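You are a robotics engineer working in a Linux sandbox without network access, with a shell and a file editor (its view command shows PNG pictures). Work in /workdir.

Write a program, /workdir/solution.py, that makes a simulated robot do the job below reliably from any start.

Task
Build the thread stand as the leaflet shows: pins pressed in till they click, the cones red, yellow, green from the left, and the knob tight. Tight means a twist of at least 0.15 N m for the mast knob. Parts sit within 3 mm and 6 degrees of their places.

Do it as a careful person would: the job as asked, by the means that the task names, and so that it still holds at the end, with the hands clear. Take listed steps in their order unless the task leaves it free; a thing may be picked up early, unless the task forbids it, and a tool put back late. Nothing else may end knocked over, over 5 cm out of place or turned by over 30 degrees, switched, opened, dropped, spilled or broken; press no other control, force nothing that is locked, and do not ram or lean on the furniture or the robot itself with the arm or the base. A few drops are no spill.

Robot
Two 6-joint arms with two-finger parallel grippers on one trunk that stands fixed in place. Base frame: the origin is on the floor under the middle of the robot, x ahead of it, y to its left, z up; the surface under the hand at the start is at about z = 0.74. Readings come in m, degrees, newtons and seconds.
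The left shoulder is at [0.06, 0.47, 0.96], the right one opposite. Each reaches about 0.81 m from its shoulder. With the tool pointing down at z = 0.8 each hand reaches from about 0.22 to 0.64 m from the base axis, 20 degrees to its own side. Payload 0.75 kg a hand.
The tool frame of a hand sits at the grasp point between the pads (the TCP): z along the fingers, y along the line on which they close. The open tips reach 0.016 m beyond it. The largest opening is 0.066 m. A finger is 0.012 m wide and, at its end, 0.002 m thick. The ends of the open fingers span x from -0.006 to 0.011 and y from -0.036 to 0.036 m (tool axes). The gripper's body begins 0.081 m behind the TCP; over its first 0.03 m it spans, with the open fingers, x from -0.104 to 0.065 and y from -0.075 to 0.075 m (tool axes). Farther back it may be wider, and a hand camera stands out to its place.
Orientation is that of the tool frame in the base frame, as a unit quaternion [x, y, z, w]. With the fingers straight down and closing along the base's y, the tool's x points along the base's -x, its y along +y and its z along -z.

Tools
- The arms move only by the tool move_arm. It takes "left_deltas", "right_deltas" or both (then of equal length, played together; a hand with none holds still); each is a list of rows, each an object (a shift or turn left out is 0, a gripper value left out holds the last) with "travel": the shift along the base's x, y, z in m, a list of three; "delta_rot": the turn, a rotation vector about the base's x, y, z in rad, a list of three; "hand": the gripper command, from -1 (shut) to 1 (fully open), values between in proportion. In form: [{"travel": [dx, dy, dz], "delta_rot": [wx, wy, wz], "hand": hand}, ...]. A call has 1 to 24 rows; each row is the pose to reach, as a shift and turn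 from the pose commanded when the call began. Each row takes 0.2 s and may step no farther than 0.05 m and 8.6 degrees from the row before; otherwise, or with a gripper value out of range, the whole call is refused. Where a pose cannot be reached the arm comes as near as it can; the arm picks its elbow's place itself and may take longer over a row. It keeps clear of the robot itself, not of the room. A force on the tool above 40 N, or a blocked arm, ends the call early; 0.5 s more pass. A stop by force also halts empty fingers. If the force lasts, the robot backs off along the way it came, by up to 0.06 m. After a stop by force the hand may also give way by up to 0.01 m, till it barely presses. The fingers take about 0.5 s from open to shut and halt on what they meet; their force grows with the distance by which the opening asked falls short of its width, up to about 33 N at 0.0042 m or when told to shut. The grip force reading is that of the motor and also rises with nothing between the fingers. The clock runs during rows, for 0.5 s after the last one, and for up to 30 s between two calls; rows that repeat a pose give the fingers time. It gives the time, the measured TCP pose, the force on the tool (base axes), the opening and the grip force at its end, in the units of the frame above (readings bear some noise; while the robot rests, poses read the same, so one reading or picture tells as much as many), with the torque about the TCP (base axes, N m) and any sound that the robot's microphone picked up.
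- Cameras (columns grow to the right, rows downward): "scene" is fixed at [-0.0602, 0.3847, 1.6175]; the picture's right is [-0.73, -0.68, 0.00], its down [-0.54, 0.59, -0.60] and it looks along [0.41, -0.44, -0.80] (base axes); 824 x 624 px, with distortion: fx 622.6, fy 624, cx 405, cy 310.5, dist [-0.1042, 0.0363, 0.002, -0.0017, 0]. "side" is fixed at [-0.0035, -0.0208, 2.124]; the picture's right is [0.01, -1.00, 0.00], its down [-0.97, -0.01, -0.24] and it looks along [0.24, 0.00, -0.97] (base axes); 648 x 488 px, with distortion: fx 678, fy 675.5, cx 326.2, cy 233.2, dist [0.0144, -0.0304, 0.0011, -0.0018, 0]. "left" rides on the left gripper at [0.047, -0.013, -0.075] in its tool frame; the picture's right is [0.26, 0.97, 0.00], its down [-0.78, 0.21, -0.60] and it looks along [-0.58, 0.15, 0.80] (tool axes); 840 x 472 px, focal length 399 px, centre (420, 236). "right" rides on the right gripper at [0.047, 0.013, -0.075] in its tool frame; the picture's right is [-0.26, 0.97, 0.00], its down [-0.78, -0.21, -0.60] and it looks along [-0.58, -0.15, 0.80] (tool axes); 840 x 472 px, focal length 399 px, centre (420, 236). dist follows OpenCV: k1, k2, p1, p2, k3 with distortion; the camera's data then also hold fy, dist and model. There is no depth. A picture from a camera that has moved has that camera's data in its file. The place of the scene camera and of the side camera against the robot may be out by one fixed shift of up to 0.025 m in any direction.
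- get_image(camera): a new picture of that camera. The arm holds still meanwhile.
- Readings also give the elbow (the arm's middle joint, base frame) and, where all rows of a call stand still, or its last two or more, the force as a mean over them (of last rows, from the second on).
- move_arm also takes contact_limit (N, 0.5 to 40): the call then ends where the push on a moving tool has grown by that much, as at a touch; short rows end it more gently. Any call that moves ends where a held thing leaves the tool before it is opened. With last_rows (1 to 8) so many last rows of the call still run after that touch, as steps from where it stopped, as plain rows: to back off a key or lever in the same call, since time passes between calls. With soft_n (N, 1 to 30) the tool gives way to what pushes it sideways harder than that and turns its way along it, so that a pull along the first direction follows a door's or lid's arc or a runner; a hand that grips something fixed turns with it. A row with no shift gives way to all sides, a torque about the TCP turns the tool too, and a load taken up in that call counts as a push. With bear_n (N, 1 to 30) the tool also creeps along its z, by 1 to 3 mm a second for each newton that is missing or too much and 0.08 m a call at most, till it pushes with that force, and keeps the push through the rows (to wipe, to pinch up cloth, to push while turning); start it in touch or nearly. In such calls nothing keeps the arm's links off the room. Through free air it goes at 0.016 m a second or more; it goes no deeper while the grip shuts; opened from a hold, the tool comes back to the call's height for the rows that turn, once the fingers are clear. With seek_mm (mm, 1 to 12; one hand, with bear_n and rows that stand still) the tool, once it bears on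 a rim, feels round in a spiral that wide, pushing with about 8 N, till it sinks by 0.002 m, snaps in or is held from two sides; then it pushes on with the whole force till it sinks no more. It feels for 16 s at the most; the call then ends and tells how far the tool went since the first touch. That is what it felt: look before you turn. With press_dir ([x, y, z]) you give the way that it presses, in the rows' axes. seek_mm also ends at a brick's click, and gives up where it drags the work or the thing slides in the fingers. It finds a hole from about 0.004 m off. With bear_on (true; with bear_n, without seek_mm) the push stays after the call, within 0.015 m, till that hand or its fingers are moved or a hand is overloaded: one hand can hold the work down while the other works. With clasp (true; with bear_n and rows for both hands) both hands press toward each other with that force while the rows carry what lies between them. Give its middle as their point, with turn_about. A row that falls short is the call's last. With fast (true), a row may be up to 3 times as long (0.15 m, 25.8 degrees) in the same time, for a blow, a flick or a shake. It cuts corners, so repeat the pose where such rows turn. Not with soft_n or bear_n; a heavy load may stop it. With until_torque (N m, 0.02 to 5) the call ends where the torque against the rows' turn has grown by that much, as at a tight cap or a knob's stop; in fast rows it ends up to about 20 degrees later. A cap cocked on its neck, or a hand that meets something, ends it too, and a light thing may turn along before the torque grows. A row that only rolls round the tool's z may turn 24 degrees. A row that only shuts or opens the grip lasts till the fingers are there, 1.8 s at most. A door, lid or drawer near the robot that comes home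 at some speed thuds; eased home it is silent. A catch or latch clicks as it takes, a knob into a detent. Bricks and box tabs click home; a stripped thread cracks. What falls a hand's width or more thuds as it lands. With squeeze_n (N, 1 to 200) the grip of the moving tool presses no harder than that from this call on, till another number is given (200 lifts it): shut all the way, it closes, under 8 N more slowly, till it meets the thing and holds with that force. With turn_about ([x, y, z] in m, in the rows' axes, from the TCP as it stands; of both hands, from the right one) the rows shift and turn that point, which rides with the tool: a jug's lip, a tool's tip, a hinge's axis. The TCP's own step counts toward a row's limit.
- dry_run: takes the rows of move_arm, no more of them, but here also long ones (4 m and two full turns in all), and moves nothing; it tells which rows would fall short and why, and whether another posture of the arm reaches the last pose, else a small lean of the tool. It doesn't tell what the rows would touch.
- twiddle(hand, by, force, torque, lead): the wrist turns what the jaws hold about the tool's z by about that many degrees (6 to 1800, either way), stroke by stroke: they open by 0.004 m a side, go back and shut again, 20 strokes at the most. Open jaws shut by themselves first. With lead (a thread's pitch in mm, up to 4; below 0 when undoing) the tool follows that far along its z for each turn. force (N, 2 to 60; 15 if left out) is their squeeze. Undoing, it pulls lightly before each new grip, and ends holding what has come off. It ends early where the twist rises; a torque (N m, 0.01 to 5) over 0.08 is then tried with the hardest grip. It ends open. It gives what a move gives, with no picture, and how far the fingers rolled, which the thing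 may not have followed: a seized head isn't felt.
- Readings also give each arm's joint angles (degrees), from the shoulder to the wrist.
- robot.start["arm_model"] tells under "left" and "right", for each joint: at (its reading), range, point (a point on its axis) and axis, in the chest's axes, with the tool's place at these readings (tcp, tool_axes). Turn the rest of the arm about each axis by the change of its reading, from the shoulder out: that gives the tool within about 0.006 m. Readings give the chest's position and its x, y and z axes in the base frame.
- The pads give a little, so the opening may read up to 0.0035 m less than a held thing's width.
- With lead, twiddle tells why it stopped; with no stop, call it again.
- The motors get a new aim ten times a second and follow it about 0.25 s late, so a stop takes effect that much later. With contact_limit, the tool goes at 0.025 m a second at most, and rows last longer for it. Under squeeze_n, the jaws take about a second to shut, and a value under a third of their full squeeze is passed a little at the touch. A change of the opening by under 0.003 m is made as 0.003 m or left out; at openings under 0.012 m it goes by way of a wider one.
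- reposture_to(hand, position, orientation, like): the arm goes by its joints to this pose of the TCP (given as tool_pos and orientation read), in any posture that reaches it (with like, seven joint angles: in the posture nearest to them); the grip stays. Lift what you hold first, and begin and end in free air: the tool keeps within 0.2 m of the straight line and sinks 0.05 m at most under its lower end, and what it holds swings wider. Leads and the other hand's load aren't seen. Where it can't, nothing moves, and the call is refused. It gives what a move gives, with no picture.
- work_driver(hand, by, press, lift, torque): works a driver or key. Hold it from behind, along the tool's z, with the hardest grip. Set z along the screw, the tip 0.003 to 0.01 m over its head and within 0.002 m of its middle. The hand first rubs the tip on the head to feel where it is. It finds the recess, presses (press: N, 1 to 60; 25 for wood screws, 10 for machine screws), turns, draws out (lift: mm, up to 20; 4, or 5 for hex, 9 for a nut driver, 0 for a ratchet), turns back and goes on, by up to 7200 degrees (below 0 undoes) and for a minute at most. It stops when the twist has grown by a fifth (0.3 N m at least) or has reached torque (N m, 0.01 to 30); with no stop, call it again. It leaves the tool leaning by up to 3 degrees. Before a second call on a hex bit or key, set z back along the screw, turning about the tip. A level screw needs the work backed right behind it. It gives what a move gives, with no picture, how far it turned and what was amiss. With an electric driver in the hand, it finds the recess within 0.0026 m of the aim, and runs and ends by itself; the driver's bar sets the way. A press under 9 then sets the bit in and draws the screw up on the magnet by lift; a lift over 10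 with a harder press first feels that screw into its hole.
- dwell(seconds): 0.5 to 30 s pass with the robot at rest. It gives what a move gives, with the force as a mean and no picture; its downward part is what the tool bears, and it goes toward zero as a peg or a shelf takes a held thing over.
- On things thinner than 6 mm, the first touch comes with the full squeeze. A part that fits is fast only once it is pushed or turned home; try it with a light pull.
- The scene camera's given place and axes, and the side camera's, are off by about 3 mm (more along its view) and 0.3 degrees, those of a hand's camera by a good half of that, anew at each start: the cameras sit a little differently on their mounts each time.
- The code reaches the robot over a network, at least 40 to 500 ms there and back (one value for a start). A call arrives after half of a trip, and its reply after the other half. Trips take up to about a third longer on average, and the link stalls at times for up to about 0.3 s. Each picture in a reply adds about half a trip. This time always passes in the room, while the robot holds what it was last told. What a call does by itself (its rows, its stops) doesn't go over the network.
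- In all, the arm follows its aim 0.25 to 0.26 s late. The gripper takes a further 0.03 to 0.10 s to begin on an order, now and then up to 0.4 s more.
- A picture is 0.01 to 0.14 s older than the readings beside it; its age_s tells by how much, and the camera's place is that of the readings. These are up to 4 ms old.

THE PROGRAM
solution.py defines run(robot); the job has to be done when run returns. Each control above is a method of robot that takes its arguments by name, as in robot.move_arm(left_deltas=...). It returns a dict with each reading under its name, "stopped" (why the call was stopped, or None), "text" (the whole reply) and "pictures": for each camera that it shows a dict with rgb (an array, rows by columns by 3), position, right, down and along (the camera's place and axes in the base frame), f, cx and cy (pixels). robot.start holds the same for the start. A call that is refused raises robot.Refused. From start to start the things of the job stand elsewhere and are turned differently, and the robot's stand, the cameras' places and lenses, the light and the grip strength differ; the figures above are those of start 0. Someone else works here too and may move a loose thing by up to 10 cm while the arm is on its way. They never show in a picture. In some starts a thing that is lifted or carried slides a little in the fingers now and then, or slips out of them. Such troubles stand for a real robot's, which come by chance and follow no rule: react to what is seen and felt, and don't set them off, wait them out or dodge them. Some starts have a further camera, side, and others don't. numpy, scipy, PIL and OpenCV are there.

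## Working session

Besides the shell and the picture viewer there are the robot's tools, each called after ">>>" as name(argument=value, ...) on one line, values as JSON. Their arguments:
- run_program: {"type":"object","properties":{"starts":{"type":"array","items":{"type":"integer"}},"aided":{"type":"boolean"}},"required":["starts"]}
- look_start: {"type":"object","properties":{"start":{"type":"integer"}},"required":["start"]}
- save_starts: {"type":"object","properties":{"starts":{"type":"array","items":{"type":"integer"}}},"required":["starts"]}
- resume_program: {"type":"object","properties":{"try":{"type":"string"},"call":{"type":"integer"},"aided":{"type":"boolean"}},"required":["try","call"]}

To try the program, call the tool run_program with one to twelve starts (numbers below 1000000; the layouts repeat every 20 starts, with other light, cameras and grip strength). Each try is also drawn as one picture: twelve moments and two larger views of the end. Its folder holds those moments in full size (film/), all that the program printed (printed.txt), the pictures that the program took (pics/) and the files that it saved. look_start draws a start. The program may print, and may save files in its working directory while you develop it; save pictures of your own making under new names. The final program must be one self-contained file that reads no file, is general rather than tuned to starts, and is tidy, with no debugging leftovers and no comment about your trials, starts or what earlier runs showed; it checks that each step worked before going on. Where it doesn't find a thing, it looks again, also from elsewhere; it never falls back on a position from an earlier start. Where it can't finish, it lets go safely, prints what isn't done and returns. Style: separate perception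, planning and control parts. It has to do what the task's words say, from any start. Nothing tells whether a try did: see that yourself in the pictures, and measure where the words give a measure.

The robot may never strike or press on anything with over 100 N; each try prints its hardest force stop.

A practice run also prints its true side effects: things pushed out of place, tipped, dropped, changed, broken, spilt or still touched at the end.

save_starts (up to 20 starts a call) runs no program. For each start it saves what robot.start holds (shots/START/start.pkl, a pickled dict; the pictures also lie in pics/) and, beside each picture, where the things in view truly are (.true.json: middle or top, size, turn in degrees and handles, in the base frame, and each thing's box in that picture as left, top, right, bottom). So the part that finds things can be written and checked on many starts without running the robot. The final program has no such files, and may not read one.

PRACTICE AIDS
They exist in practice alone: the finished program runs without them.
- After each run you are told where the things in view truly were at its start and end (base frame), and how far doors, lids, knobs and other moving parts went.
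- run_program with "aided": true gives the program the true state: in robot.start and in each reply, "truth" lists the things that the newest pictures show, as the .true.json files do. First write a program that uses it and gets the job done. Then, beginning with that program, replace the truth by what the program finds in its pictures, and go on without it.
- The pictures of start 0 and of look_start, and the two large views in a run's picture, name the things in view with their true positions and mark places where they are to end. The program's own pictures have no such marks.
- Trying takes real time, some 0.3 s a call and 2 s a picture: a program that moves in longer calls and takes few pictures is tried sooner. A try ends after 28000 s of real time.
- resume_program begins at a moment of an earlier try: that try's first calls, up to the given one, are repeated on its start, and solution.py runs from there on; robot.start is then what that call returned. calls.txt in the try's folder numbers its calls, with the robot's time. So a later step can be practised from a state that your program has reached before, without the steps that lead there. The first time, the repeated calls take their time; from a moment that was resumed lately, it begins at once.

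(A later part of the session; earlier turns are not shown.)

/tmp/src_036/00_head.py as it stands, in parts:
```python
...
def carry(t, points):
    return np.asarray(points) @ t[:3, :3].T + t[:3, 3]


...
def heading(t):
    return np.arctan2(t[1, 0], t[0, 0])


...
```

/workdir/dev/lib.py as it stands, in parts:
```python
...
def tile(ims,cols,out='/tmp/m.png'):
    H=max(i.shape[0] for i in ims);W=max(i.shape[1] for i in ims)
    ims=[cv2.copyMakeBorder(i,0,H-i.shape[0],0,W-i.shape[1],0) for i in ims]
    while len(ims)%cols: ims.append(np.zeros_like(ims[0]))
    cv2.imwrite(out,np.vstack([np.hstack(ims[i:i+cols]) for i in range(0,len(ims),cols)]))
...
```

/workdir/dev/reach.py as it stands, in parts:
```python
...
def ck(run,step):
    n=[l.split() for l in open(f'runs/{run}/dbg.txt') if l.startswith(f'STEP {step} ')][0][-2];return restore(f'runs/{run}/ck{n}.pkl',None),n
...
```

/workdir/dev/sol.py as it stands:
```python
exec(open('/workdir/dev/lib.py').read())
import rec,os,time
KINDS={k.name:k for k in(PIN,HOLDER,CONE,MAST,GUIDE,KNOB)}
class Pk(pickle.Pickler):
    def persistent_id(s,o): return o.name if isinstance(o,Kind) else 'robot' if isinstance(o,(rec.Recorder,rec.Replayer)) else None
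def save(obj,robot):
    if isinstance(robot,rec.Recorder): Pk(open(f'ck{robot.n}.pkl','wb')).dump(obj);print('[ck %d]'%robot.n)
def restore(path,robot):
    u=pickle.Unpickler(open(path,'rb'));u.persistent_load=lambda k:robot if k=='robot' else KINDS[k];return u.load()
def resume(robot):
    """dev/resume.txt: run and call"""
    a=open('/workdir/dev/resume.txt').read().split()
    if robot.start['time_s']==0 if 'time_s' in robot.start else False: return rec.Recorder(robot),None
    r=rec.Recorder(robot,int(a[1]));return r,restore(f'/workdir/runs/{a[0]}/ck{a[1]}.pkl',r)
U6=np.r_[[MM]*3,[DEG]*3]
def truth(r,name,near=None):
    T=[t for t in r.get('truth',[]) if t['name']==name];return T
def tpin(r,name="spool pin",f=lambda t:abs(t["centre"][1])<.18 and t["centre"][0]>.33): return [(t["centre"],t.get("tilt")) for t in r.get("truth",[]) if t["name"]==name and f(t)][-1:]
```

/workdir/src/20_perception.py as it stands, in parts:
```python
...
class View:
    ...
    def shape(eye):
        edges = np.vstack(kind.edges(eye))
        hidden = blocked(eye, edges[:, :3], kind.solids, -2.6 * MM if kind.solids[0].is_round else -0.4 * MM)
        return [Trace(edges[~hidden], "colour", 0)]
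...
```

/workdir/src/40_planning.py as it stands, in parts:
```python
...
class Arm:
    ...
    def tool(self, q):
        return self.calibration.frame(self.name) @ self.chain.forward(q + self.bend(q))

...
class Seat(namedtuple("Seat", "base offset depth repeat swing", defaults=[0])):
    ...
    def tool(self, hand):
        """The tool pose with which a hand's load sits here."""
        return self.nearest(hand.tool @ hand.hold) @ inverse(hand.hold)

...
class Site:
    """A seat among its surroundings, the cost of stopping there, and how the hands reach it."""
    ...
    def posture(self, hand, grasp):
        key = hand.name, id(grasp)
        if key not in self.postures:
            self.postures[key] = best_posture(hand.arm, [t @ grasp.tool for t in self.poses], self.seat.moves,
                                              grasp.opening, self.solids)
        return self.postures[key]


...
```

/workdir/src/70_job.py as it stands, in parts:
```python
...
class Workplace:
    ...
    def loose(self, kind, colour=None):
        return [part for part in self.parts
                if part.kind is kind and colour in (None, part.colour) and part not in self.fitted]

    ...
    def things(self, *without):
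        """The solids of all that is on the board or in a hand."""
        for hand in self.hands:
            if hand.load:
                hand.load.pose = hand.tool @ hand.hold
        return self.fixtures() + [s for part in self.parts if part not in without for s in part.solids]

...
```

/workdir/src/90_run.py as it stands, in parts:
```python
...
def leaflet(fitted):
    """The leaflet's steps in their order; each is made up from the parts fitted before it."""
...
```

```bash
cd /workdir; ls runs | tail -8; for s in 21 22 23; do echo == $s; ls runs/038_start$s/rc*.pkl; grep -v "lower\|press \|sight\|stroke" runs/038_start$s/dbg.txt | tail -32 | cut -c1-220; done
```

```text
037_start20
037_start21
038_start16
038_start18
038_start19
038_start21
038_start22
038_start23
== 21
runs/038_start21/rc45.pkl
runs/038_start21/rc93.pkl
   width 0.0106 hold err [-0.43  0.58  0.55  0.32 -0.14 -0.17]
  FAULT 61 []
  SETBACK 61 injected drop
   identify pin [(0.44, 11), (0.47, 0), (0.33, 0), (0.32, 0), (0.36, 0), (0.38, 0), (0.33, 0), (0.72, 90), (0.51, 90), (0.51, 90), (0.47, 90), (0.44, 90), (0.51, 90), (0.57, 90), (0.4, 90), (0.54, 90), (0.59, 90), (0.29,
   found pin 0.72 [ -50.18 -181.8     6.05] 90.29413704530917 s002
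  fetch pin right 1.15 0.77 [  36.19    8.71  131.32   32.31   40.53 -110.03] [64.97 55.66 45.8  -3.24 54.57  5.16] 
   width 0.0106 hold err [ 0.11 -0.24  0.01 -0.09 -0.02 -0.59]
    peck [0. 0. 0.] [ 0.12 -0.12 13.37] 2.9
   seated [ 0.14  0.11  5.59 -3.78  2.42 -0.03]
   press_on left [50.48 30.14 85.38 -1.51 67.21  4.13]
STEP 1 pin 164 308.0
  fetch pin right 0.17 0.1 [ 47.58   2.82 136.09 -13.27  39.91 100.98] [60.75 47.87 58.44 -1.22 63.68  0.15] 
   width 0.0106 hold err [ 0.19  0.21 -0.31 -0.83  0.31  0.35]
    peck [0. 0. 0.] [ 0.41 -0.15 13.14] 2.7
   seated [ 0.16  0.1   4.87 -0.76  0.75  0.  ]
   press_on left [56.95 44.37 59.77 -1.5  78.62  4.14]
STEP 2 pin 236 415.0
  fetch pin right 12.57 4.65 [ 56.13  32.66 102.69  -1.5   42.76 -63.68] [52.27 34.08 99.81 -1.14 44.09 51.57] ('relay', array([ -71., -160.,    6.]), array([1., 0., 0.]))
   width 0.0106 hold err [0.22 0.42 1.77 0.41 0.22 0.  ]
  fetch pin right 13.75 5.85 [48.24 39.93 90.42 10.76 59.74 40.27] [48.07 38.96 92.05 11.6  57.81 39.92] ('relay', array([ -71., -160.,    6.]), array([1., 0., 0.]))
   width 0.0106 hold err [ 0.18  0.71  0.22 -0.69 -0.2   0.12]
  fetch pin right 10.45 4.5 [45.25 41.61 87.03 12.02 60.53 36.85] [ 64.37  40.22  89.42  17.11  41.26 111.12] ('relay', array([-149.5 ,    9.24,    6.  ]), array([ 0.5 , -0.87,  0.  ]))
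   width 0.0106 hold err [ 0.63  1.14  0.48 -0.16 -0.35 -0.62]
  fetch pin right 3.58 3.39 [  52.8    41.23  101.97   72.2    41.42 -126.95] [39.4  52.15 65.75 40.35 81.83 55.91] 
  SETBACK 346 the pin lies otherwise than it seemed to
  SETBACK 350 no hand can bring the pin to its place
  SETBACK 354 no hand can bring the pin to its place
  SETBACK 358 no hand can bring the pin to its place
  SETBACK 362 no hand can bring the pin to its place
  SETBACK 366 no hand can bring the pin to its place
  SETBACK 370 no hand can bring the pin to its place
  SETBACK 374 no hand can bring the pin to its place
== 22
runs/038_start22/rc163.pkl
runs/038_start22/rc361.pkl
runs/038_start22/rc44.pkl
runs/038_start22/rc827.pkl
STEP 7 cone 654 1143.6
  fetch yellow cone left 0.01 0.0 [13.38 24.75 99.31 -3.97 52.94 -4.4 ] [51.26 39.66 70.01 -4.37 67.6   3.77] 
   width 0.0432 hold err [-0.65 -0.72  0.32 -0.03 -0.77  0.21]
    peck [0. 0. 0.] [ 2.13  2.13 80.28] 1.3
   seated [ 0.59  0.18  0.9   1.82 -1.   -0.03]
STEP 8 cone 718 1241.7
  fetch green cone left 0.43 0.36 [ 24.9    8.09 127.95  17.4   40.57 -98.28] [56.02 42.98 65.1  -2.28 54.47 -8.62] 
   width 0.0424 hold err [ 1.12 -1.86  0.6  -0.7  -0.06 -0.34]
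    peck [0. 0. 0.] [ 2.41  1.09 80.59] 1.2
   seated [-0.14  1.35  1.01  1.78 -1.17 -0.03]
STEP 9 mast 777 1335.5
  fetch mast right 0.14 0.04 [14.49 38.45 99.1  51.58 45.96 65.29] [ 42.8   48.69  55.52  55.23  47.75 -76.69] 
   width 0.0132 hold err [-0.37 -0.16  0.73  0.25 -0.17  0.32]
  FAULT 795 ['snap', 'thud']
  SETBACK 795 injected drop
   identify mast [(0.33, 114), (0.86, 90)]
   found mast 0.86 [  57.64 -162.17   16.7 ] 90.28684131769238 s045
  fetch mast right 0.19 0.04 [  15.5    38.68   97.64   50.82   46.75 -113.27] [ 42.49  48.4   57.22  56.4   47.2  101.5 ] 
   width 0.0132 hold err [ 1.24  0.9   1.33 -0.06  0.37 -0.  ]
    peck [0. 0. 0.] [ 0.59 -0.14 34.12] 0.6
   seated [-0.16  0.54  1.41  0.11  0.09 -0.14]
STEP 10 thread guide 882 1526.1
  fetch thread guide right 4.6 0.0 [ 29.23  51.15  63.6    0.33  66.16 118.42] [ 40.38  41.38  85.32   0.21  53.82 -50.46] ('relay', array([   4., -256.,    0.]), array([0., 0., 1.]))
   width 0.023 hold err [-0.74 -0.34  0.69 -0.55 -0.17 -0.09]
  SETBACK 917 no hand can bring the thread guide to its place
  SETBACK 921 no hand can bring the thread guide to its place
  SETBACK 925 no hand can bring the thread guide to its place
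  SETBACK 929 no hand can bring the thread guide to its place
  SETBACK 933 no hand can bring the thread guide to its place
  SETBACK 937 no hand can bring the thread guide to its place
  SETBACK 941 no hand can bring the thread guide to its place
  SETBACK 945 no hand can bring the thread guide to its place
== 23
runs/038_start23/rc119.pkl
runs/038_start23/rc353.pkl
runs/038_start23/rc379.pkl
runs/038_start23/rc427.pkl
runs/038_start23/rc45.pkl
runs/038_start23/rc453.pkl
runs/038_start23/rc488.pkl
runs/038_start23/rc514.pkl
runs/038_start23/rc548.pkl
runs/038_start23/rc574.pkl
runs/038_start23/rc93.pkl
   press_on left [56.01 42.44 62.91  1.93 75.83 -0.81]
STEP 2 pin 283 641.8
  fetch pin left 19.76 5.85 [ 30.36  20.47 133.02  47.92  50.91  80.57] [ 66.05  42.06  83.63   1.92  52.46 -24.33] ('relay', array([-112.,   11.,    6.]), array([-0., -1.,  0.]))
  make room green cone left 0.0 [-82.   220.26   0.43] [  4. 284.   0.]
   width 0.0423 hold err [-0.25  0.38  0.08  0.26 -0.36 -0.33]
  fetch pin left 19.77 5.85 [ 30.36  20.46 132.99  47.91  50.92  80.58] [ 66.05  42.06  83.63   1.92  52.46 -24.33] ('relay', array([-112.,   11.,    6.]), array([-0., -1.,  0.]))
  SETBACK 323 the pin is not where it should be
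   identify pin [(0.39, 112), (0.35, 0), (0.18, 0), (0.11, 0), (0.13, 0), (0.17, 0), (0.13, 0), (0.18, 0), (0.16, 0), (0.28, 90), (0.33, 90), (0.28, 90), (0.23, 90), (0.27, 90), (0.19, 90), (0.27, 90), (0.23, 90), (0.15,
   identify pin [(0.55, 114), (0.2, 0), (0.12, 0), (0.2, 0), (0.16, 0), (0.12, 0), (0.29, 0), (0.16, 0), (0.15, 0), (0.18, 90), (0.15, 90), (0.13, 90), (0.11, 90), (0.66, 90), (0.48, 90), (0.15, 90), (0.17, 90), (0.11, 9
   found pin 0.7 [-158.09 -191.36   26.38] 88.78664472631434 s015
  fetch pin right 5.47 4.5 [ 34.65  23.87 126.05  37.88  56.18  99.28] [  31.32   57.23   72.45   71.17   91.11 -133.28] 
   width 0.0 hold err [-0.49  0.24 -0.55 -0.46 -0.23 -0.08]
  SETBACK 395 the fingers closed to 0 mm on the pin
   identify pin [(0.46, 88), (0.33, 0), (0.14, 0), (0.12, 0), (0.12, 0), (0.19, 0), (0.21, 0), (0.24, 0), (0.15, 0), (0.28, 90), (0.32, 90), (0.3, 90), (0.22, 90), (0.25, 90), (0.17, 90), (0.26, 90), (0.2, 90), (0.16, 90
   identify pin [(0.62, 90), (0.2, 0), (0.08, 0), (0.14, 0), (0.08, 0), (0.34, 0), (0.13, 0), (0.28, 0), (0.18, 0), (0.15, 90), (0.17, 90), (0.15, 90), (0.13, 90), (0.65, 90), (0.54, 90), (0.12, 90), (0.52, 90), (0.5, 90
   found pin 0.68 [-157.45 -188.33   27.85] 90.9090336937549 s017
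  fetch pin right 5.76 5.1 [ 33.12  23.1  128.42  40.29  54.29  95.26] [  31.32   56.16   72.86   71.17   91.36 -132.65] 
  SETBACK 456 the pin is not where it should be
   identify pin [(0.46, 91), (0.33, 0), (0.12, 0), (0.13, 0), (0.15, 0), (0.12, 0), (0.21, 0), (0.13, 0), (0.2, 0), (0.3, 90), (0.32, 90), (0.29, 90), (0.23, 90), (0.24, 90), (0.15, 90), (0.19, 90), (0.18, 90), (0.17, 90
   identify pin [(0.59, 90), (0.2, 0), (0.11, 0), (0.18, 0), (0.13, 0), (0.13, 0), (0.29, 0), (0.14, 0), (0.14, 0), (0.17, 90), (0.15, 90), (0.13, 90), (0.13, 90), (0.68, 90), (0.15, 90), (0.52, 90), (0.13, 90), (0.12, 9
   found pin 0.7 [-158.43 -190.86   25.82] 87.17191484794388 s019
  fetch pin right 5.23 4.33 [  25.46   24.11  135.72   63.27   53.72 -108.79] [35.   47.2  77.05 54.33 76.96 55.23] 
  SETBACK 517 the pin is not where it should be
   identify pin [(0.58, 86), (0.32, 0), (0.12, 0), (0.1, 0), (0.16, 0), (0.12, 0), (0.13, 0), (0.09, 0), (0.21, 0), (0.29, 90), (0.33, 90), (0.27, 90), (0.22, 90), (0.24, 90), (0.17, 90), (0.21, 90), (0.16, 90), (0.12, 9
   identify pin [(0.5, 87), (0.16, 0), (0.1, 0), (0.14, 0), (0.14, 0), (0.12, 0), (0.27, 0), (0.11, 0), (0.15, 0), (0.19, 90), (0.17, 90), (0.13, 90), (0.16, 90), (0.66, 90), (0.41, 90), (0.14, 90), (0.21, 90), (0.28, 90
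   found pin 0.66 [-103.63 -199.28    6.1 ] 90.0671863176562 s021
  fetch pin right 18.44 4.5 [  48.58   26.34  115.09    1.56   39.   -104.57] [ 66.46  45.92  75.59   1.31  58.82 -24.94] ('relay', array([-112.,   11.,    6.]), array([-0., -1.,  0.]))
   width 0.0105 hold err [-0.51 -0.04  1.19  0.05 -0.01  0.03]
  SETBACK 594 the pin has turned in the fingers
  SETBACK 597 the pin can be put down nowhere
  SETBACK 600 the pin can be put down nowhere
  SETBACK 603 the pin can be put down nowhere
```

```bash
cd /workdir; cat dev/reach.py; ls runs/038_start22/ck*; grep -h "fetch thread guide" runs/03[3-8]*/dbg.txt | cut -c1-220
```

```text
import sys;sys.path.insert(0,'/workdir/dev')
from sol import *
def ck(run,step):
    n=[l.split() for l in open(f'runs/{run}/dbg.txt') if l.startswith(f'STEP {step} ')][0][-2];return restore(f'runs/{run}/ck{n}.pkl',None),n
if __name__=='__main__':
  for s in (1,2,10,11):
    w,n=ck(f'034_start{s}',10);kind,_,seat,_=list(islice(leaflet(w.fitted),10,11))[0];part=w.loose(GUIDE)[0];S=w.things(part);print('start',s,n)
    for h in w.hands:
      sg=SIDES[h.name]
      for nm,pt,b in (('bar16',(0,16*sg,4.5),-sg*90),('bar50',(0,50*sg,4.5),-sg*90),('bar70',(0,70*sg,4.5),-sg*90),('stem',(-24,0,4.5),0),('stem85',(-24,85*sg,4.5),0)):
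        o=[]
        for tilt in (0,15,30,38,46,55,65):
            g=tool_at(np.array(pt)*MM,attitude(b*DEG,tilt*DEG),PINCH)
            p=best_posture(h.arm,[seat.pose@g],seat.moves,.038,S);k=best_posture(h.arm,[part.pose@g],lambda t:[shifted(t,LIFT*Z),backed(t)],.038,S)
            o.append(('%.1f'%p.cost if p else ' - ')+'/'+('%.1f'%k.cost if k else ' - '))
        print('  ',h.name[0],nm.ljust(7),'  '.join(o))
def views_of(run,w,lo=0,hi=10**9):
    """placed views of a logged run, by the calibration of w"""
    first,start,L=rec.load('runs/'+run);out=[];last=start
    for n,name,a,r in L:
        if name=='get_image':
            if lo<=n<=hi:
                v=View(rec.fat(r)['pictures'][a['camera']]);w.link.reading=last;h=[h for h in w.hands if h.name==a['camera']][0]
                v.pose=w.calibration.camera(h.name,h.q,v)[0];hide_fingers(v,v.pose@inverse(h.arm.mount),h.opening);v.n=n;v.name=h.name;out.append(v)
        else: last=r
    return out
runs/038_start22/ck114.pkl
runs/038_start22/ck244.pkl
runs/038_start22/ck312.pkl
runs/038_start22/ck44.pkl
runs/038_start22/ck456.pkl
runs/038_start22/ck525.pkl
runs/038_start22/ck593.pkl
runs/038_start22/ck654.pkl
runs/038_start22/ck718.pkl
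runs/038_start22/ck777.pkl
runs/038_start22/ck882.pkl
  fetch thread guide right 1.46 0.92 [ 41.85  39.67  50.5   13.78  75.81 130.95]
  fetch thread guide right 2.73 2.31 [ 48.87  41.66  52.67  26.63  60.44 130.81]
  fetch thread guide right 1.19 0.92 [ 47.29  37.81  53.71  16.87  72.85 133.15]
  fetch thread guide right 4.09 3.39 [ 44.62  44.97  49.07  34.21  55.93 -61.08]
  fetch thread guide right 1.3 0.92 [ 48.76  38.36  53.18  13.43  72.73 139.76]
  fetch thread guide right 1.49 0.92 [ 37.93  54.56  60.07 -16.33  83.74 -46.3 ] [ 46.65  39.82  50.34  16.68  77.32 134.68] 
  fetch thread guide right 1.28 0.92 [ 39.91  52.8   63.48 -19.34  78.82 -42.51] [ 48.88  38.1   53.26  12.92  72.32 138.18] 
  fetch thread guide right 4.66 0.0 [ 28.65  49.38  66.94   2.6   62.41 120.39] [ 39.58  39.78  88.33   2.53  50.37 -48.79] ('relay', array([   4., -260.,    0.]), array([0., 0., 1.]))
  fetch thread guide right 3.96 3.39 [ 16.6   36.65 113.58  79.26  42.09  42.87] [ 42.6   44.43  50.    38.88  56.71 121.9 ] 
  fetch thread guide right 3.36 0.0 [ 33.1   42.77  80.44  -2.19  56.89 120.  ] [ 45.24  35.53  97.32  -2.17  46.97 -47.99] ('relay', array([   4., -260.,    0.]), array([0., 0., 1.]))
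  fetch thread guide right 2.67 2.31 [ 25.    30.73 121.83  74.5   34.3   43.3 ] [ 49.75  41.12  53.42  25.02  58.88 127.77] 
  fetch thread guide right 0.56 0.36 [ 29.77  44.11  79.12 -10.53  68.29 -50.78] [ 44.57  35.25  56.82  14.01  79.78 135.52] 
  fetch thread guide right 0.62 0.36 [ 29.11  43.3   80.33 -10.79  67.53 128.72] [ 45.09  36.54  54.22  13.87  80.99 -43.72] 
  fetch thread guide right 1.2 0.92 [ 38.25  53.11  63.   -15.79  80.16 -47.32] [ 47.34  37.91  53.81  16.43  73.16 134.08] 
  fetch thread guide right 1.26 0.77 [ 37.74  52.28  64.71 -16.12  79.   -47.53] [ 47.84  39.4   51.17  16.2   74.14 134.91] 
  fetch thread guide right 3.33 0.0 [ 32.35  42.08  81.57   0.81  55.57 121.01] [ 45.1   35.3   97.52   0.63  45.79 -46.32] ('relay', array([   4., -256.,    0.]), array([0., 0., 1.]))
  fetch thread guide right 3.33 0.0 [ 35.44  44.91  76.01   0.69  58.13 124.18] [ 42.01  32.38 103.44   0.65  42.81 -49.44] ('relay', array([   4., -256.,    0.]), array([0., 0., 1.]))
  fetch thread guide right 2.65 2.31 [ 24.87  30.68 122.02  78.37  33.17  43.94] [ 48.98  38.86  57.29  28.74  55.63 128.35] 
  fetch thread guide right 1.17 0.92 [ 39.75  52.43  64.67 -18.88  77.46 -44.37] [ 48.89  37.59  54.78  13.4   70.69 135.8 ] 
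  fetch thread guide right 1.18 0.77 [ 39.24  51.28  67.03 -19.34  76.04 -44.63] [ 49.39  39.04  52.2   13.16  71.64 136.62] 
  fetch thread guide right 4.6 0.0 [ 29.23  51.15  63.6    0.33  66.16 118.42] [ 40.38  41.38  85.32   0.21  53.82 -50.46] ('relay', array([   4., -256.,    0.]), array([0., 0., 1.]))
```

```bash
cd /workdir; cat > dev/t8.py <<'EOF'
import sys;sys.path.insert(0,'/workdir/dev')
from reach import *
w,n=ck(sys.argv[1],10);step=list(islice(leaflet(w.fitted),10,11))[0];seat=step.seat;part=w.loose(GUIDE)[0];S=w.things(part)
print(part.place/MM,heading(part.pose)/DEG,[h.arm.shoulder/MM for h in w.hands])
src,tgt=Site(part.seat,S),Site(seat,S)
for h in w.hands:
    ok=[(round(g.cost+tgt.posture(h,g).cost,2),np.round(carry(g.tool,PINCH)/MM),np.round(g.tool[:3,2],2),round(src.posture(h,g).cost,2)) for g in GRASPS[GUIDE.name] if tgt.posture(h,g).tool is not None]
    print(h.name,len(ok))
    for o in sorted(ok,key=lambda o:o[0])[:14]: print('   ',o)
EOF
python dev/t8.py 038_start22
```

```text
[ 108.3  -265.34   10.16] 179.98941564078476 [array([-350.81,  393.34,  211.46]), array([-365.23, -549.61,  210.95])]
left 152
    (np.float64(0.4), array([ 0., 16.,  6.]), array([ 0.  , -0.26, -0.97]), inf)
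    (np.float64(0.45), array([ 0., 16.,  6.]), array([-0.  , -0.26, -0.97]), inf)
    (np.float64(0.54), array([ 0., 23.,  5.]), array([-0.  , -0.14, -0.99]), inf)
    (np.float64(0.55), array([ 0., 23.,  6.]), array([ 0.  , -0.26, -0.97]), inf)
    (np.float64(0.6), array([ 0., 23.,  6.]), array([-0.  , -0.26, -0.97]), inf)
    (np.float64(0.61), array([ 0., 16.,  5.]), array([-0.  , -0.14, -0.99]), inf)
    (np.float64(0.66), array([  0., -16.,   6.]), array([-0.  , -0.26, -0.97]), inf)
    (np.float64(0.73), array([ 0., 23.,  5.]), array([ 0.  , -0.14, -0.99]), inf)
    (np.float64(0.81), array([  0., -16.,   6.]), array([ 0.  , -0.37, -0.93]), inf)
    (np.float64(0.82), array([ 0., 16.,  6.]), array([ 0.  , -0.37, -0.93]), inf)
    (np.float64(0.86), array([ 0., 16.,  6.]), array([-0.  , -0.37, -0.93]), inf)
    (np.float64(0.86), array([  0., -16.,   6.]), array([-0.  , -0.37, -0.93]), inf)
    (np.float64(0.87), array([  0., -16.,   6.]), array([ 0.  , -0.26, -0.97]), inf)
    (np.float64(0.87), array([ 0., 30.,  5.]), array([-0.  , -0.14, -0.99]), inf)
right 28
    (np.float64(3.77), array([  0., -23.,   7.]), array([-0.  ,  0.71, -0.71]), inf)
    (np.float64(3.92), array([  0., -16.,   7.]), array([-0.  ,  0.71, -0.71]), inf)
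    (np.float64(4.03), array([  0., -30.,   7.]), array([-0.  ,  0.71, -0.71]), inf)
    (np.float64(4.05), array([  0., -23.,   7.]), array([ 0.  ,  0.71, -0.71]), inf)
    (np.float64(4.19), array([  0., -30.,   7.]), array([ 0.  ,  0.71, -0.71]), inf)
    (np.float64(4.4), array([  0., -16.,   7.]), array([-0.  ,  0.79, -0.62]), inf)
    (np.float64(4.41), array([  0., -16.,   7.]), array([ 0.  ,  0.79, -0.62]), inf)
    (np.float64(4.53), array([  0., -23.,   7.]), array([ 0.  ,  0.79, -0.62]), inf)
    (np.float64(4.55), array([  0., -23.,   7.]), array([-0.  ,  0.79, -0.62]), inf)
    (np.float64(4.68), array([  0., -38.,   7.]), array([-0.  ,  0.71, -0.71]), inf)
    (np.float64(4.73), array([  0., -38.,   7.]), array([-0.  ,  0.62, -0.79]), inf)
    (np.float64(4.73), array([  0., -38.,   7.]), array([ 0.  ,  0.71, -0.71]), inf)
    (np.float64(4.98), array([  0., -30.,   7.]), array([ 0.  ,  0.79, -0.62]), inf)
    (np.float64(5.0), array([  0., -30.,   7.]), array([-0.  ,  0.79, -0.62]), inf)
```

```bash
cd /workdir; grep -A22 "STEP 10" runs/038_start22/dbg.txt | cut -c1-200; grep -B14 -A3 "lies otherwise" runs/038_start21/dbg.txt | cut -c1-200
```

```text
STEP 10 thread guide 882 1526.1
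  fetch thread guide right 4.6 0.0 [ 29.23  51.15  63.6    0.33  66.16 118.42] [ 40.38  41.38  85.32   0.21  53.82 -50.46] ('relay', array([   4., -256.,    0.]), array([0., 0., 1.]))
   sight thread guide 0.81 96 [-0.38 -0.28  0.12  0.01  0.03 -0.01] [0] s049
   width 0.023 hold err [-0.74 -0.34  0.69 -0.55 -0.17 -0.09]
   sight thread guide 0.78 359 [ 0.51  0.33 -0.27  0.21 -0.61 -0.14] [1, 0, 0] s050
      lower 0.0 [-1.16 -1.   10.39] 1.3 ([0.396, -0.177, 0.765], 1, -90.0)
      lower 0.0 [-0.31 -0.    6.82] 1.9 ([0.397, -0.176, 0.761], 2, -90.0)
      lower 0.0 [-0.13  0.07  3.69] 2.8 ([0.397, -0.176, 0.758], 1, -90.0)
      lower 0.0 [0.11 0.63 0.97] 2.6 ([0.397, -0.176, 0.755], 1, -90.0)
      lower 0.0 [ 0.66  0.88 -0.09] 3.7 ([0.398, -0.175, 0.754], 1, -90.0)
      lower 1.8 [ 0.71  0.93 -0.07] 7.5 ([0.398, -0.175, 0.754], 1, -90.0)
   sight thread guide 0.84 238 [ 0.55 -0.1  -0.74  0.3  -1.35  0.02] [1, 1] s051
  SETBACK 917 no hand can bring the thread guide to its place
  SETBACK 921 no hand can bring the thread guide to its place
  SETBACK 925 no hand can bring the thread guide to its place
  SETBACK 929 no hand can bring the thread guide to its place
  SETBACK 933 no hand can bring the thread guide to its place
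  SETBACK 937 no hand can bring the thread guide to its place
  SETBACK 941 no hand can bring the thread guide to its place
  SETBACK 945 no hand can bring the thread guide to its place
   width 0.0106 hold err [ 0.63  1.14  0.48 -0.16 -0.35 -0.62]
   sight pin 0.59 103 [ 0.57 -1.28  0.71 -0.03 -0.02 -0.9 ] [1, 1, 0] s018
      lower 0.0 [-0.81 -0.1  10.88] 3.9 ([0.243, 0.002, 0.766], 89, -149.0)
      lower 0.0 [-0.57  0.15  8.34] 3.7 ([0.244, 0.002, 0.764], 89, -149.0)
      lower 0.0 [ 0.77 -0.13  5.39] 2.7 ([0.245, 0.002, 0.761], 89, -150.0)
      lower 0.0 [1.07 2.26 5.85] 1.3 ([0.245, 0.004, 0.761], 89, -150.0)
      lower 1.8 [0.69 1.22 4.24] 1.7 ([0.245, 0.003, 0.759], 90, -150.0)
      lower 0.0 [0.25 0.83 2.45] 3.9 ([0.244, 0.003, 0.758], 89, -150.0)
      lower 0.0 [0.09 0.56 0.14] 4.5 ([0.244, 0.003, 0.755], 89, -150.0)
      lower 0.0 [0.04 0.63 0.09] 7.0 ([0.244, 0.003, 0.755], 89, -150.0)
      lower 1.5 [ 0.36  1.43 -0.29] 9.4 ([0.245, 0.004, 0.755], 90, -150.0)
   sight pin 0.71 113 [ 0.46  0.72 -0.06  0.43  0.25 -0.12] [1, 1] s019
  fetch pin right 3.58 3.39 [  52.8    41.23  101.97   72.2    41.42 -126.95] [39.4  52.15 65.75 40.35 81.83 55.91] 
   sight pin 0.7 67 [  42.08  -72.73   -2.85   -0.87    1.47 -179.09] [1] s020
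  SETBACK 346 the pin lies otherwise than it seemed to
  SETBACK 350 no hand can bring the pin to its place
  SETBACK 354 no hand can bring the pin to its place
  SETBACK 358 no hand can bring the pin to its place
```

```bash
cd /workdir; grep -A200 "STEP 2" runs/038_start21/dbg.txt | grep -v lower | head -30| cut -c1-200; python - <<'EOF'
import sys;sys.path.insert(0,'/workdir/dev')
from sol import *
tile([cv2.resize(cv2.imread(f'runs/038_start21/s0{n}.jpg'),None,fx=.8,fy=.8) for n in (11,12,17,18,19,20)],2)
EOF
```

```text
STEP 2 pin 236 415.0
  fetch pin right 12.57 4.65 [ 56.13  32.66 102.69  -1.5   42.76 -63.68] [52.27 34.08 99.81 -1.14 44.09 51.57] ('relay', array([ -71., -160.,    6.]), array([1., 0., 0.]))
   sight pin 0.73 65 [-0.52  0.38 -0.25 -0.23 -0.13  0.11] [1] s011
   width 0.0106 hold err [0.22 0.42 1.77 0.41 0.22 0.  ]
   sight pin 0.66 118 [-0.98  0.7   0.44 -0.    0.   -0.87] [1, 1, 0] s012
   sight pin 0.74 123 [ 1.09 -0.18 -0.53 -0.    0.37  0.21] [1, 0] s013
  fetch pin right 13.75 5.85 [48.24 39.93 90.42 10.76 59.74 40.27] [48.07 38.96 92.05 11.6  57.81 39.92] ('relay', array([ -71., -160.,    6.]), array([1., 0., 0.]))
   sight pin 0.73 59 [-0.78 -1.5  -0.07  0.01  0.04  1.07] [0] s014
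   width 0.0106 hold err [ 0.18  0.71  0.22 -0.69 -0.2   0.12]
   sight pin 0.7 93 [ 0.66 -0.61  0.07 -0.   -0.23 -0.04] [1, 1, 0] s015
   sight pin 0.77 112 [-0.01 -0.44 -0.19  0.    0.5   0.6 ] [1, 0] s016
  fetch pin right 10.45 4.5 [45.25 41.61 87.03 12.02 60.53 36.85] [ 64.37  40.22  89.42  17.11  41.26 111.12] ('relay', array([-149.5 ,    9.24,    6.  ]), array([ 0.5 , -0.87,  0.  ]))
   sight pin 0.75 45 [-0.35  0.48 -0.18 -0.    0.09 -0.38] [0] s017
   width 0.0106 hold err [ 0.63  1.14  0.48 -0.16 -0.35 -0.62]
   sight pin 0.59 103 [ 0.57 -1.28  0.71 -0.03 -0.02 -0.9 ] [1, 1, 0] s018
   sight pin 0.71 113 [ 0.46  0.72 -0.06  0.43  0.25 -0.12] [1, 1] s019
  fetch pin right 3.58 3.39 [  52.8    41.23  101.97   72.2    41.42 -126.95] [39.4  52.15 65.75 40.35 81.83 55.91] 
   sight pin 0.7 67 [  42.08  -72.73   -2.85   -0.87    1.47 -179.09] [1] s020
  SETBACK 346 the pin lies otherwise than it seemed to
  SETBACK 350 no hand can bring the pin to its place
  SETBACK 354 no hand can bring the pin to its place
  SETBACK 358 no hand can bring the pin to its place
  SETBACK 362 no hand can bring the pin to its place
  SETBACK 366 no hand can bring the pin to its place
  SETBACK 370 no hand can bring the pin to its place
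  SETBACK 374 no hand can bring the pin to its place
```

View /tmp/m.png

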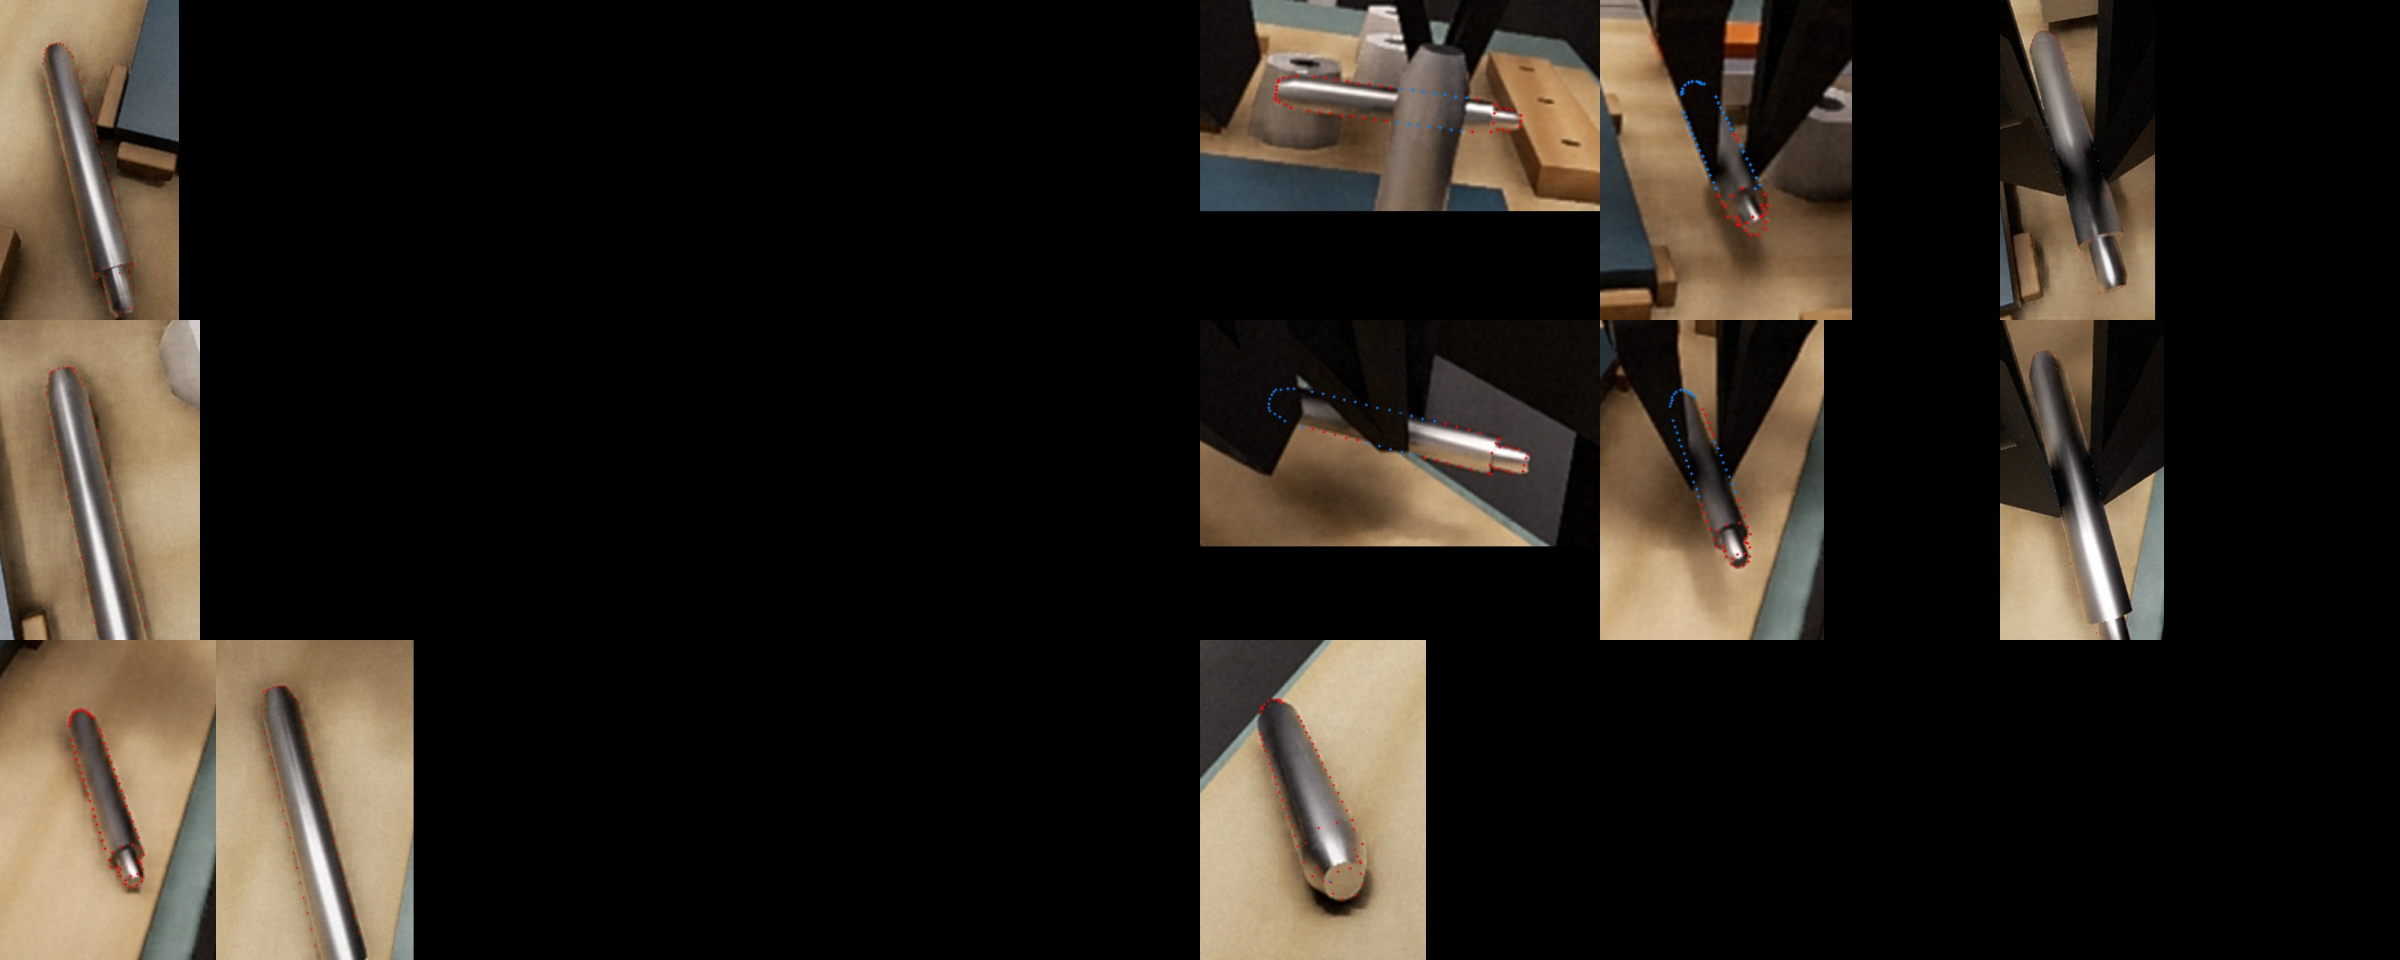

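```bash
cd /workdir; head -30 runs/038_start23/dbg.txt | grep -v "lower\|press " | cut -c1-200; grep -v "lower\|press " runs/038_start23/dbg.txt | tail -42 | grep -v identify| cut -c1-200;  python - <<'EOF'
import sys;sys.path.insert(0,'/workdir/dev')
from sol import *
ims=[cv2.imread(f'runs/038_start23/s0{n}.jpg') for n in (14,15,16,21,23)]
ims=[cv2.resize(i,None,fx=min(1,1500/i.shape[1])*.9,fy=min(1,1500/i.shape[1])*.9) for i in ims]
H=max(i.shape[1] for i in ims)
cv2.imwrite('/tmp/m.png',np.vstack([cv2.copyMakeBorder(i,0,0,0,H-i.shape[1],0) for i in ims]))
EOF
```

```text
STEP 0 pin 45 106.7
  fetch pin right 1.29 0.77 [ 65.32  12.83 124.36 -32.48  38.61  89.94] [63.42 56.36 44.08 -0.49 57.96  2.77] 
   sight pin 0.77 54 [-0.45 -0.09 -0.24 -0.07 -0.05 -0.  ] [1] s001
   width 0.0105 hold err [ 0.59 -0.33  0.5  -0.64 -0.11 -0.13]
  FAULT 61 []
  SETBACK 61 injected drop
   identify pin [(0.41, 2), (0.36, 0), (0.17, 0), (0.14, 0), (0.16, 0), (0.18, 0), (0.15, 0), (0.29, 90), (0.31, 90), (0.3, 90), (0.23, 90), (0.27, 90), (0.16, 90), (0.22, 90), (0.19, 90), (0.21, 90),
   identify pin [(0.18, 6), (0.18, 0), (0.15, 0), (0.28, 0), (0.35, 0), (0.31, 0), (0.18, 0), (0.19, 90), (0.18, 90), (0.12, 90), (0.65, 90), (0.2, 90), (0.49, 90), (0.17, 90), (0.54, 90), (0.53, 90),
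   found pin 0.69 [-155.44  187.32   43.94] 113.16019977451484 s002
  fetch pin right 1.3 0.77 [ 61.69   7.91 132.1  -33.69  40.34 102.48] [63.39 56.37 44.07 -0.43 57.98  2.74] 
   sight pin 0.74 54 [-0.77 -0.08 -0.21 -0.1  -0.1  -0.  ] [1] s003
   width 0.0106 hold err [-1.12  0.22  0.03 -0.26 -0.4   0.41]
   sight pin 0.67 142 [ 0.22  0.73 -0.02 -0.04 -0.18 -0.  ] [1, 1, 1] s004
    peck [0. 0. 0.] [ 0.52  0.01 14.94] 4.1
   sight pin 0.82 118 [-0.04 -0.08  0.2  -0.45  0.35  0.  ] [1, 1] s005
   seated [-0.04 -0.08  4.7  -0.45  0.35  0.  ]
   press_on left [50.29 29.41 86.43  1.94 65.32 -0.88]
   sight pin 0.75 115 [ 0.26  0.01 -5.04  0.79 -1.6   0.05] [1, 1] s010
STEP 2 pin 283 641.8
  fetch pin left 19.76 5.85 [ 30.36  20.47 133.02  47.92  50.91  80.57] [ 66.05  42.06  83.63   1.92  52.46 -24.33] ('relay', array([-112.,   11.,    6.]), array([-0., -1.,  0.]))
  make room green cone left 0.0 [-82.   220.26   0.43] [  4. 284.   0.]
   sight green cone 0.82 84 [-0.17 -0.01 -0.04 -0.02 -0.05  0.  ] [1] s011
   width 0.0423 hold err [-0.25  0.38  0.08  0.26 -0.36 -0.33]
   sight green cone 0.81 165 [ 0.85 -0.24 -0.25 -0.35 -0.43  0.01] [1, 1, 0] s012
   sight green cone 0.82 175 [-0.13  0.23  0.39 -0.73 -0.97 -0.  ] [0, 1] s013
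  fetch pin left 19.77 5.85 [ 30.36  20.46 132.99  47.91  50.92  80.58] [ 66.05  42.06  83.63   1.92  52.46 -24.33] ('relay', array([-112.,   11.,    6.]), array([-0., -1.,  0.]))
   sight pin 0.23 69 [-3.57  0.3   0.12  0.    0.02  0.05] [0] s014
  SETBACK 323 the pin is not where it should be
   found pin 0.7 [-158.09 -191.36   26.38] 88.78664472631434 s015
  fetch pin right 5.47 4.5 [ 34.65  23.87 126.05  37.88  56.18  99.28] [  31.32   57.23   72.45   71.17   91.11 -133.28] 
   sight pin 0.51 33 [ 2.7  -2.26  0.06 -0.08  0.01  0.42] [0] s016
   width 0.0 hold err [-0.49  0.24 -0.55 -0.46 -0.23 -0.08]
  SETBACK 395 the fingers closed to 0 mm on the pin
   found pin 0.68 [-157.45 -188.33   27.85] 90.9090336937549 s017
  fetch pin right 5.76 5.1 [ 33.12  23.1  128.42  40.29  54.29  95.26] [  31.32   56.16   72.86   71.17   91.36 -132.65] 
   sight pin 0.4 28 [ 1.94 -1.46  0.02 -0.04 -0.01  0.62] [0] s018
  SETBACK 456 the pin is not where it should be
   found pin 0.7 [-158.43 -190.86   25.82] 87.17191484794388 s019
  fetch pin right 5.23 4.33 [  25.46   24.11  135.72   63.27   53.72 -108.79] [35.   47.2  77.05 54.33 76.96 55.23] 
   sight pin 0.3 68 [-4.05  0.72  0.06  0.02  0.02  0.31] [1] s020
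  SETBACK 517 the pin is not where it should be
   found pin 0.66 [-103.63 -199.28    6.1 ] 90.0671863176562 s021
  fetch pin right 18.44 4.5 [  48.58   26.34  115.09    1.56   39.   -104.57] [ 66.46  45.92  75.59   1.31  58.82 -24.94] ('relay', array([-112.,   11.,    6.]), array([-0., -1.,  0.]))
   sight pin 0.54 25 [-0.7  -1.34  0.02 -0.01 -0.01  0.78] [1] s022
   width 0.0105 hold err [-0.51 -0.04  1.19  0.05 -0.01  0.03]
   sight pin 0.37 74 [ 0.63 -1.55 10.31  5.85 -0.04  0.08] [1, 1, 0] s023
   sight pin 0.47 68 [-3.28 -9.55 26.42 10.94 -0.08  1.19] [1, 1, 0] s024
  SETBACK 594 the pin has turned in the fingers
  SETBACK 597 the pin can be put down nowhere
  SETBACK 600 the pin can be put down nowhere
  SETBACK 603 the pin can be put down nowhere
```

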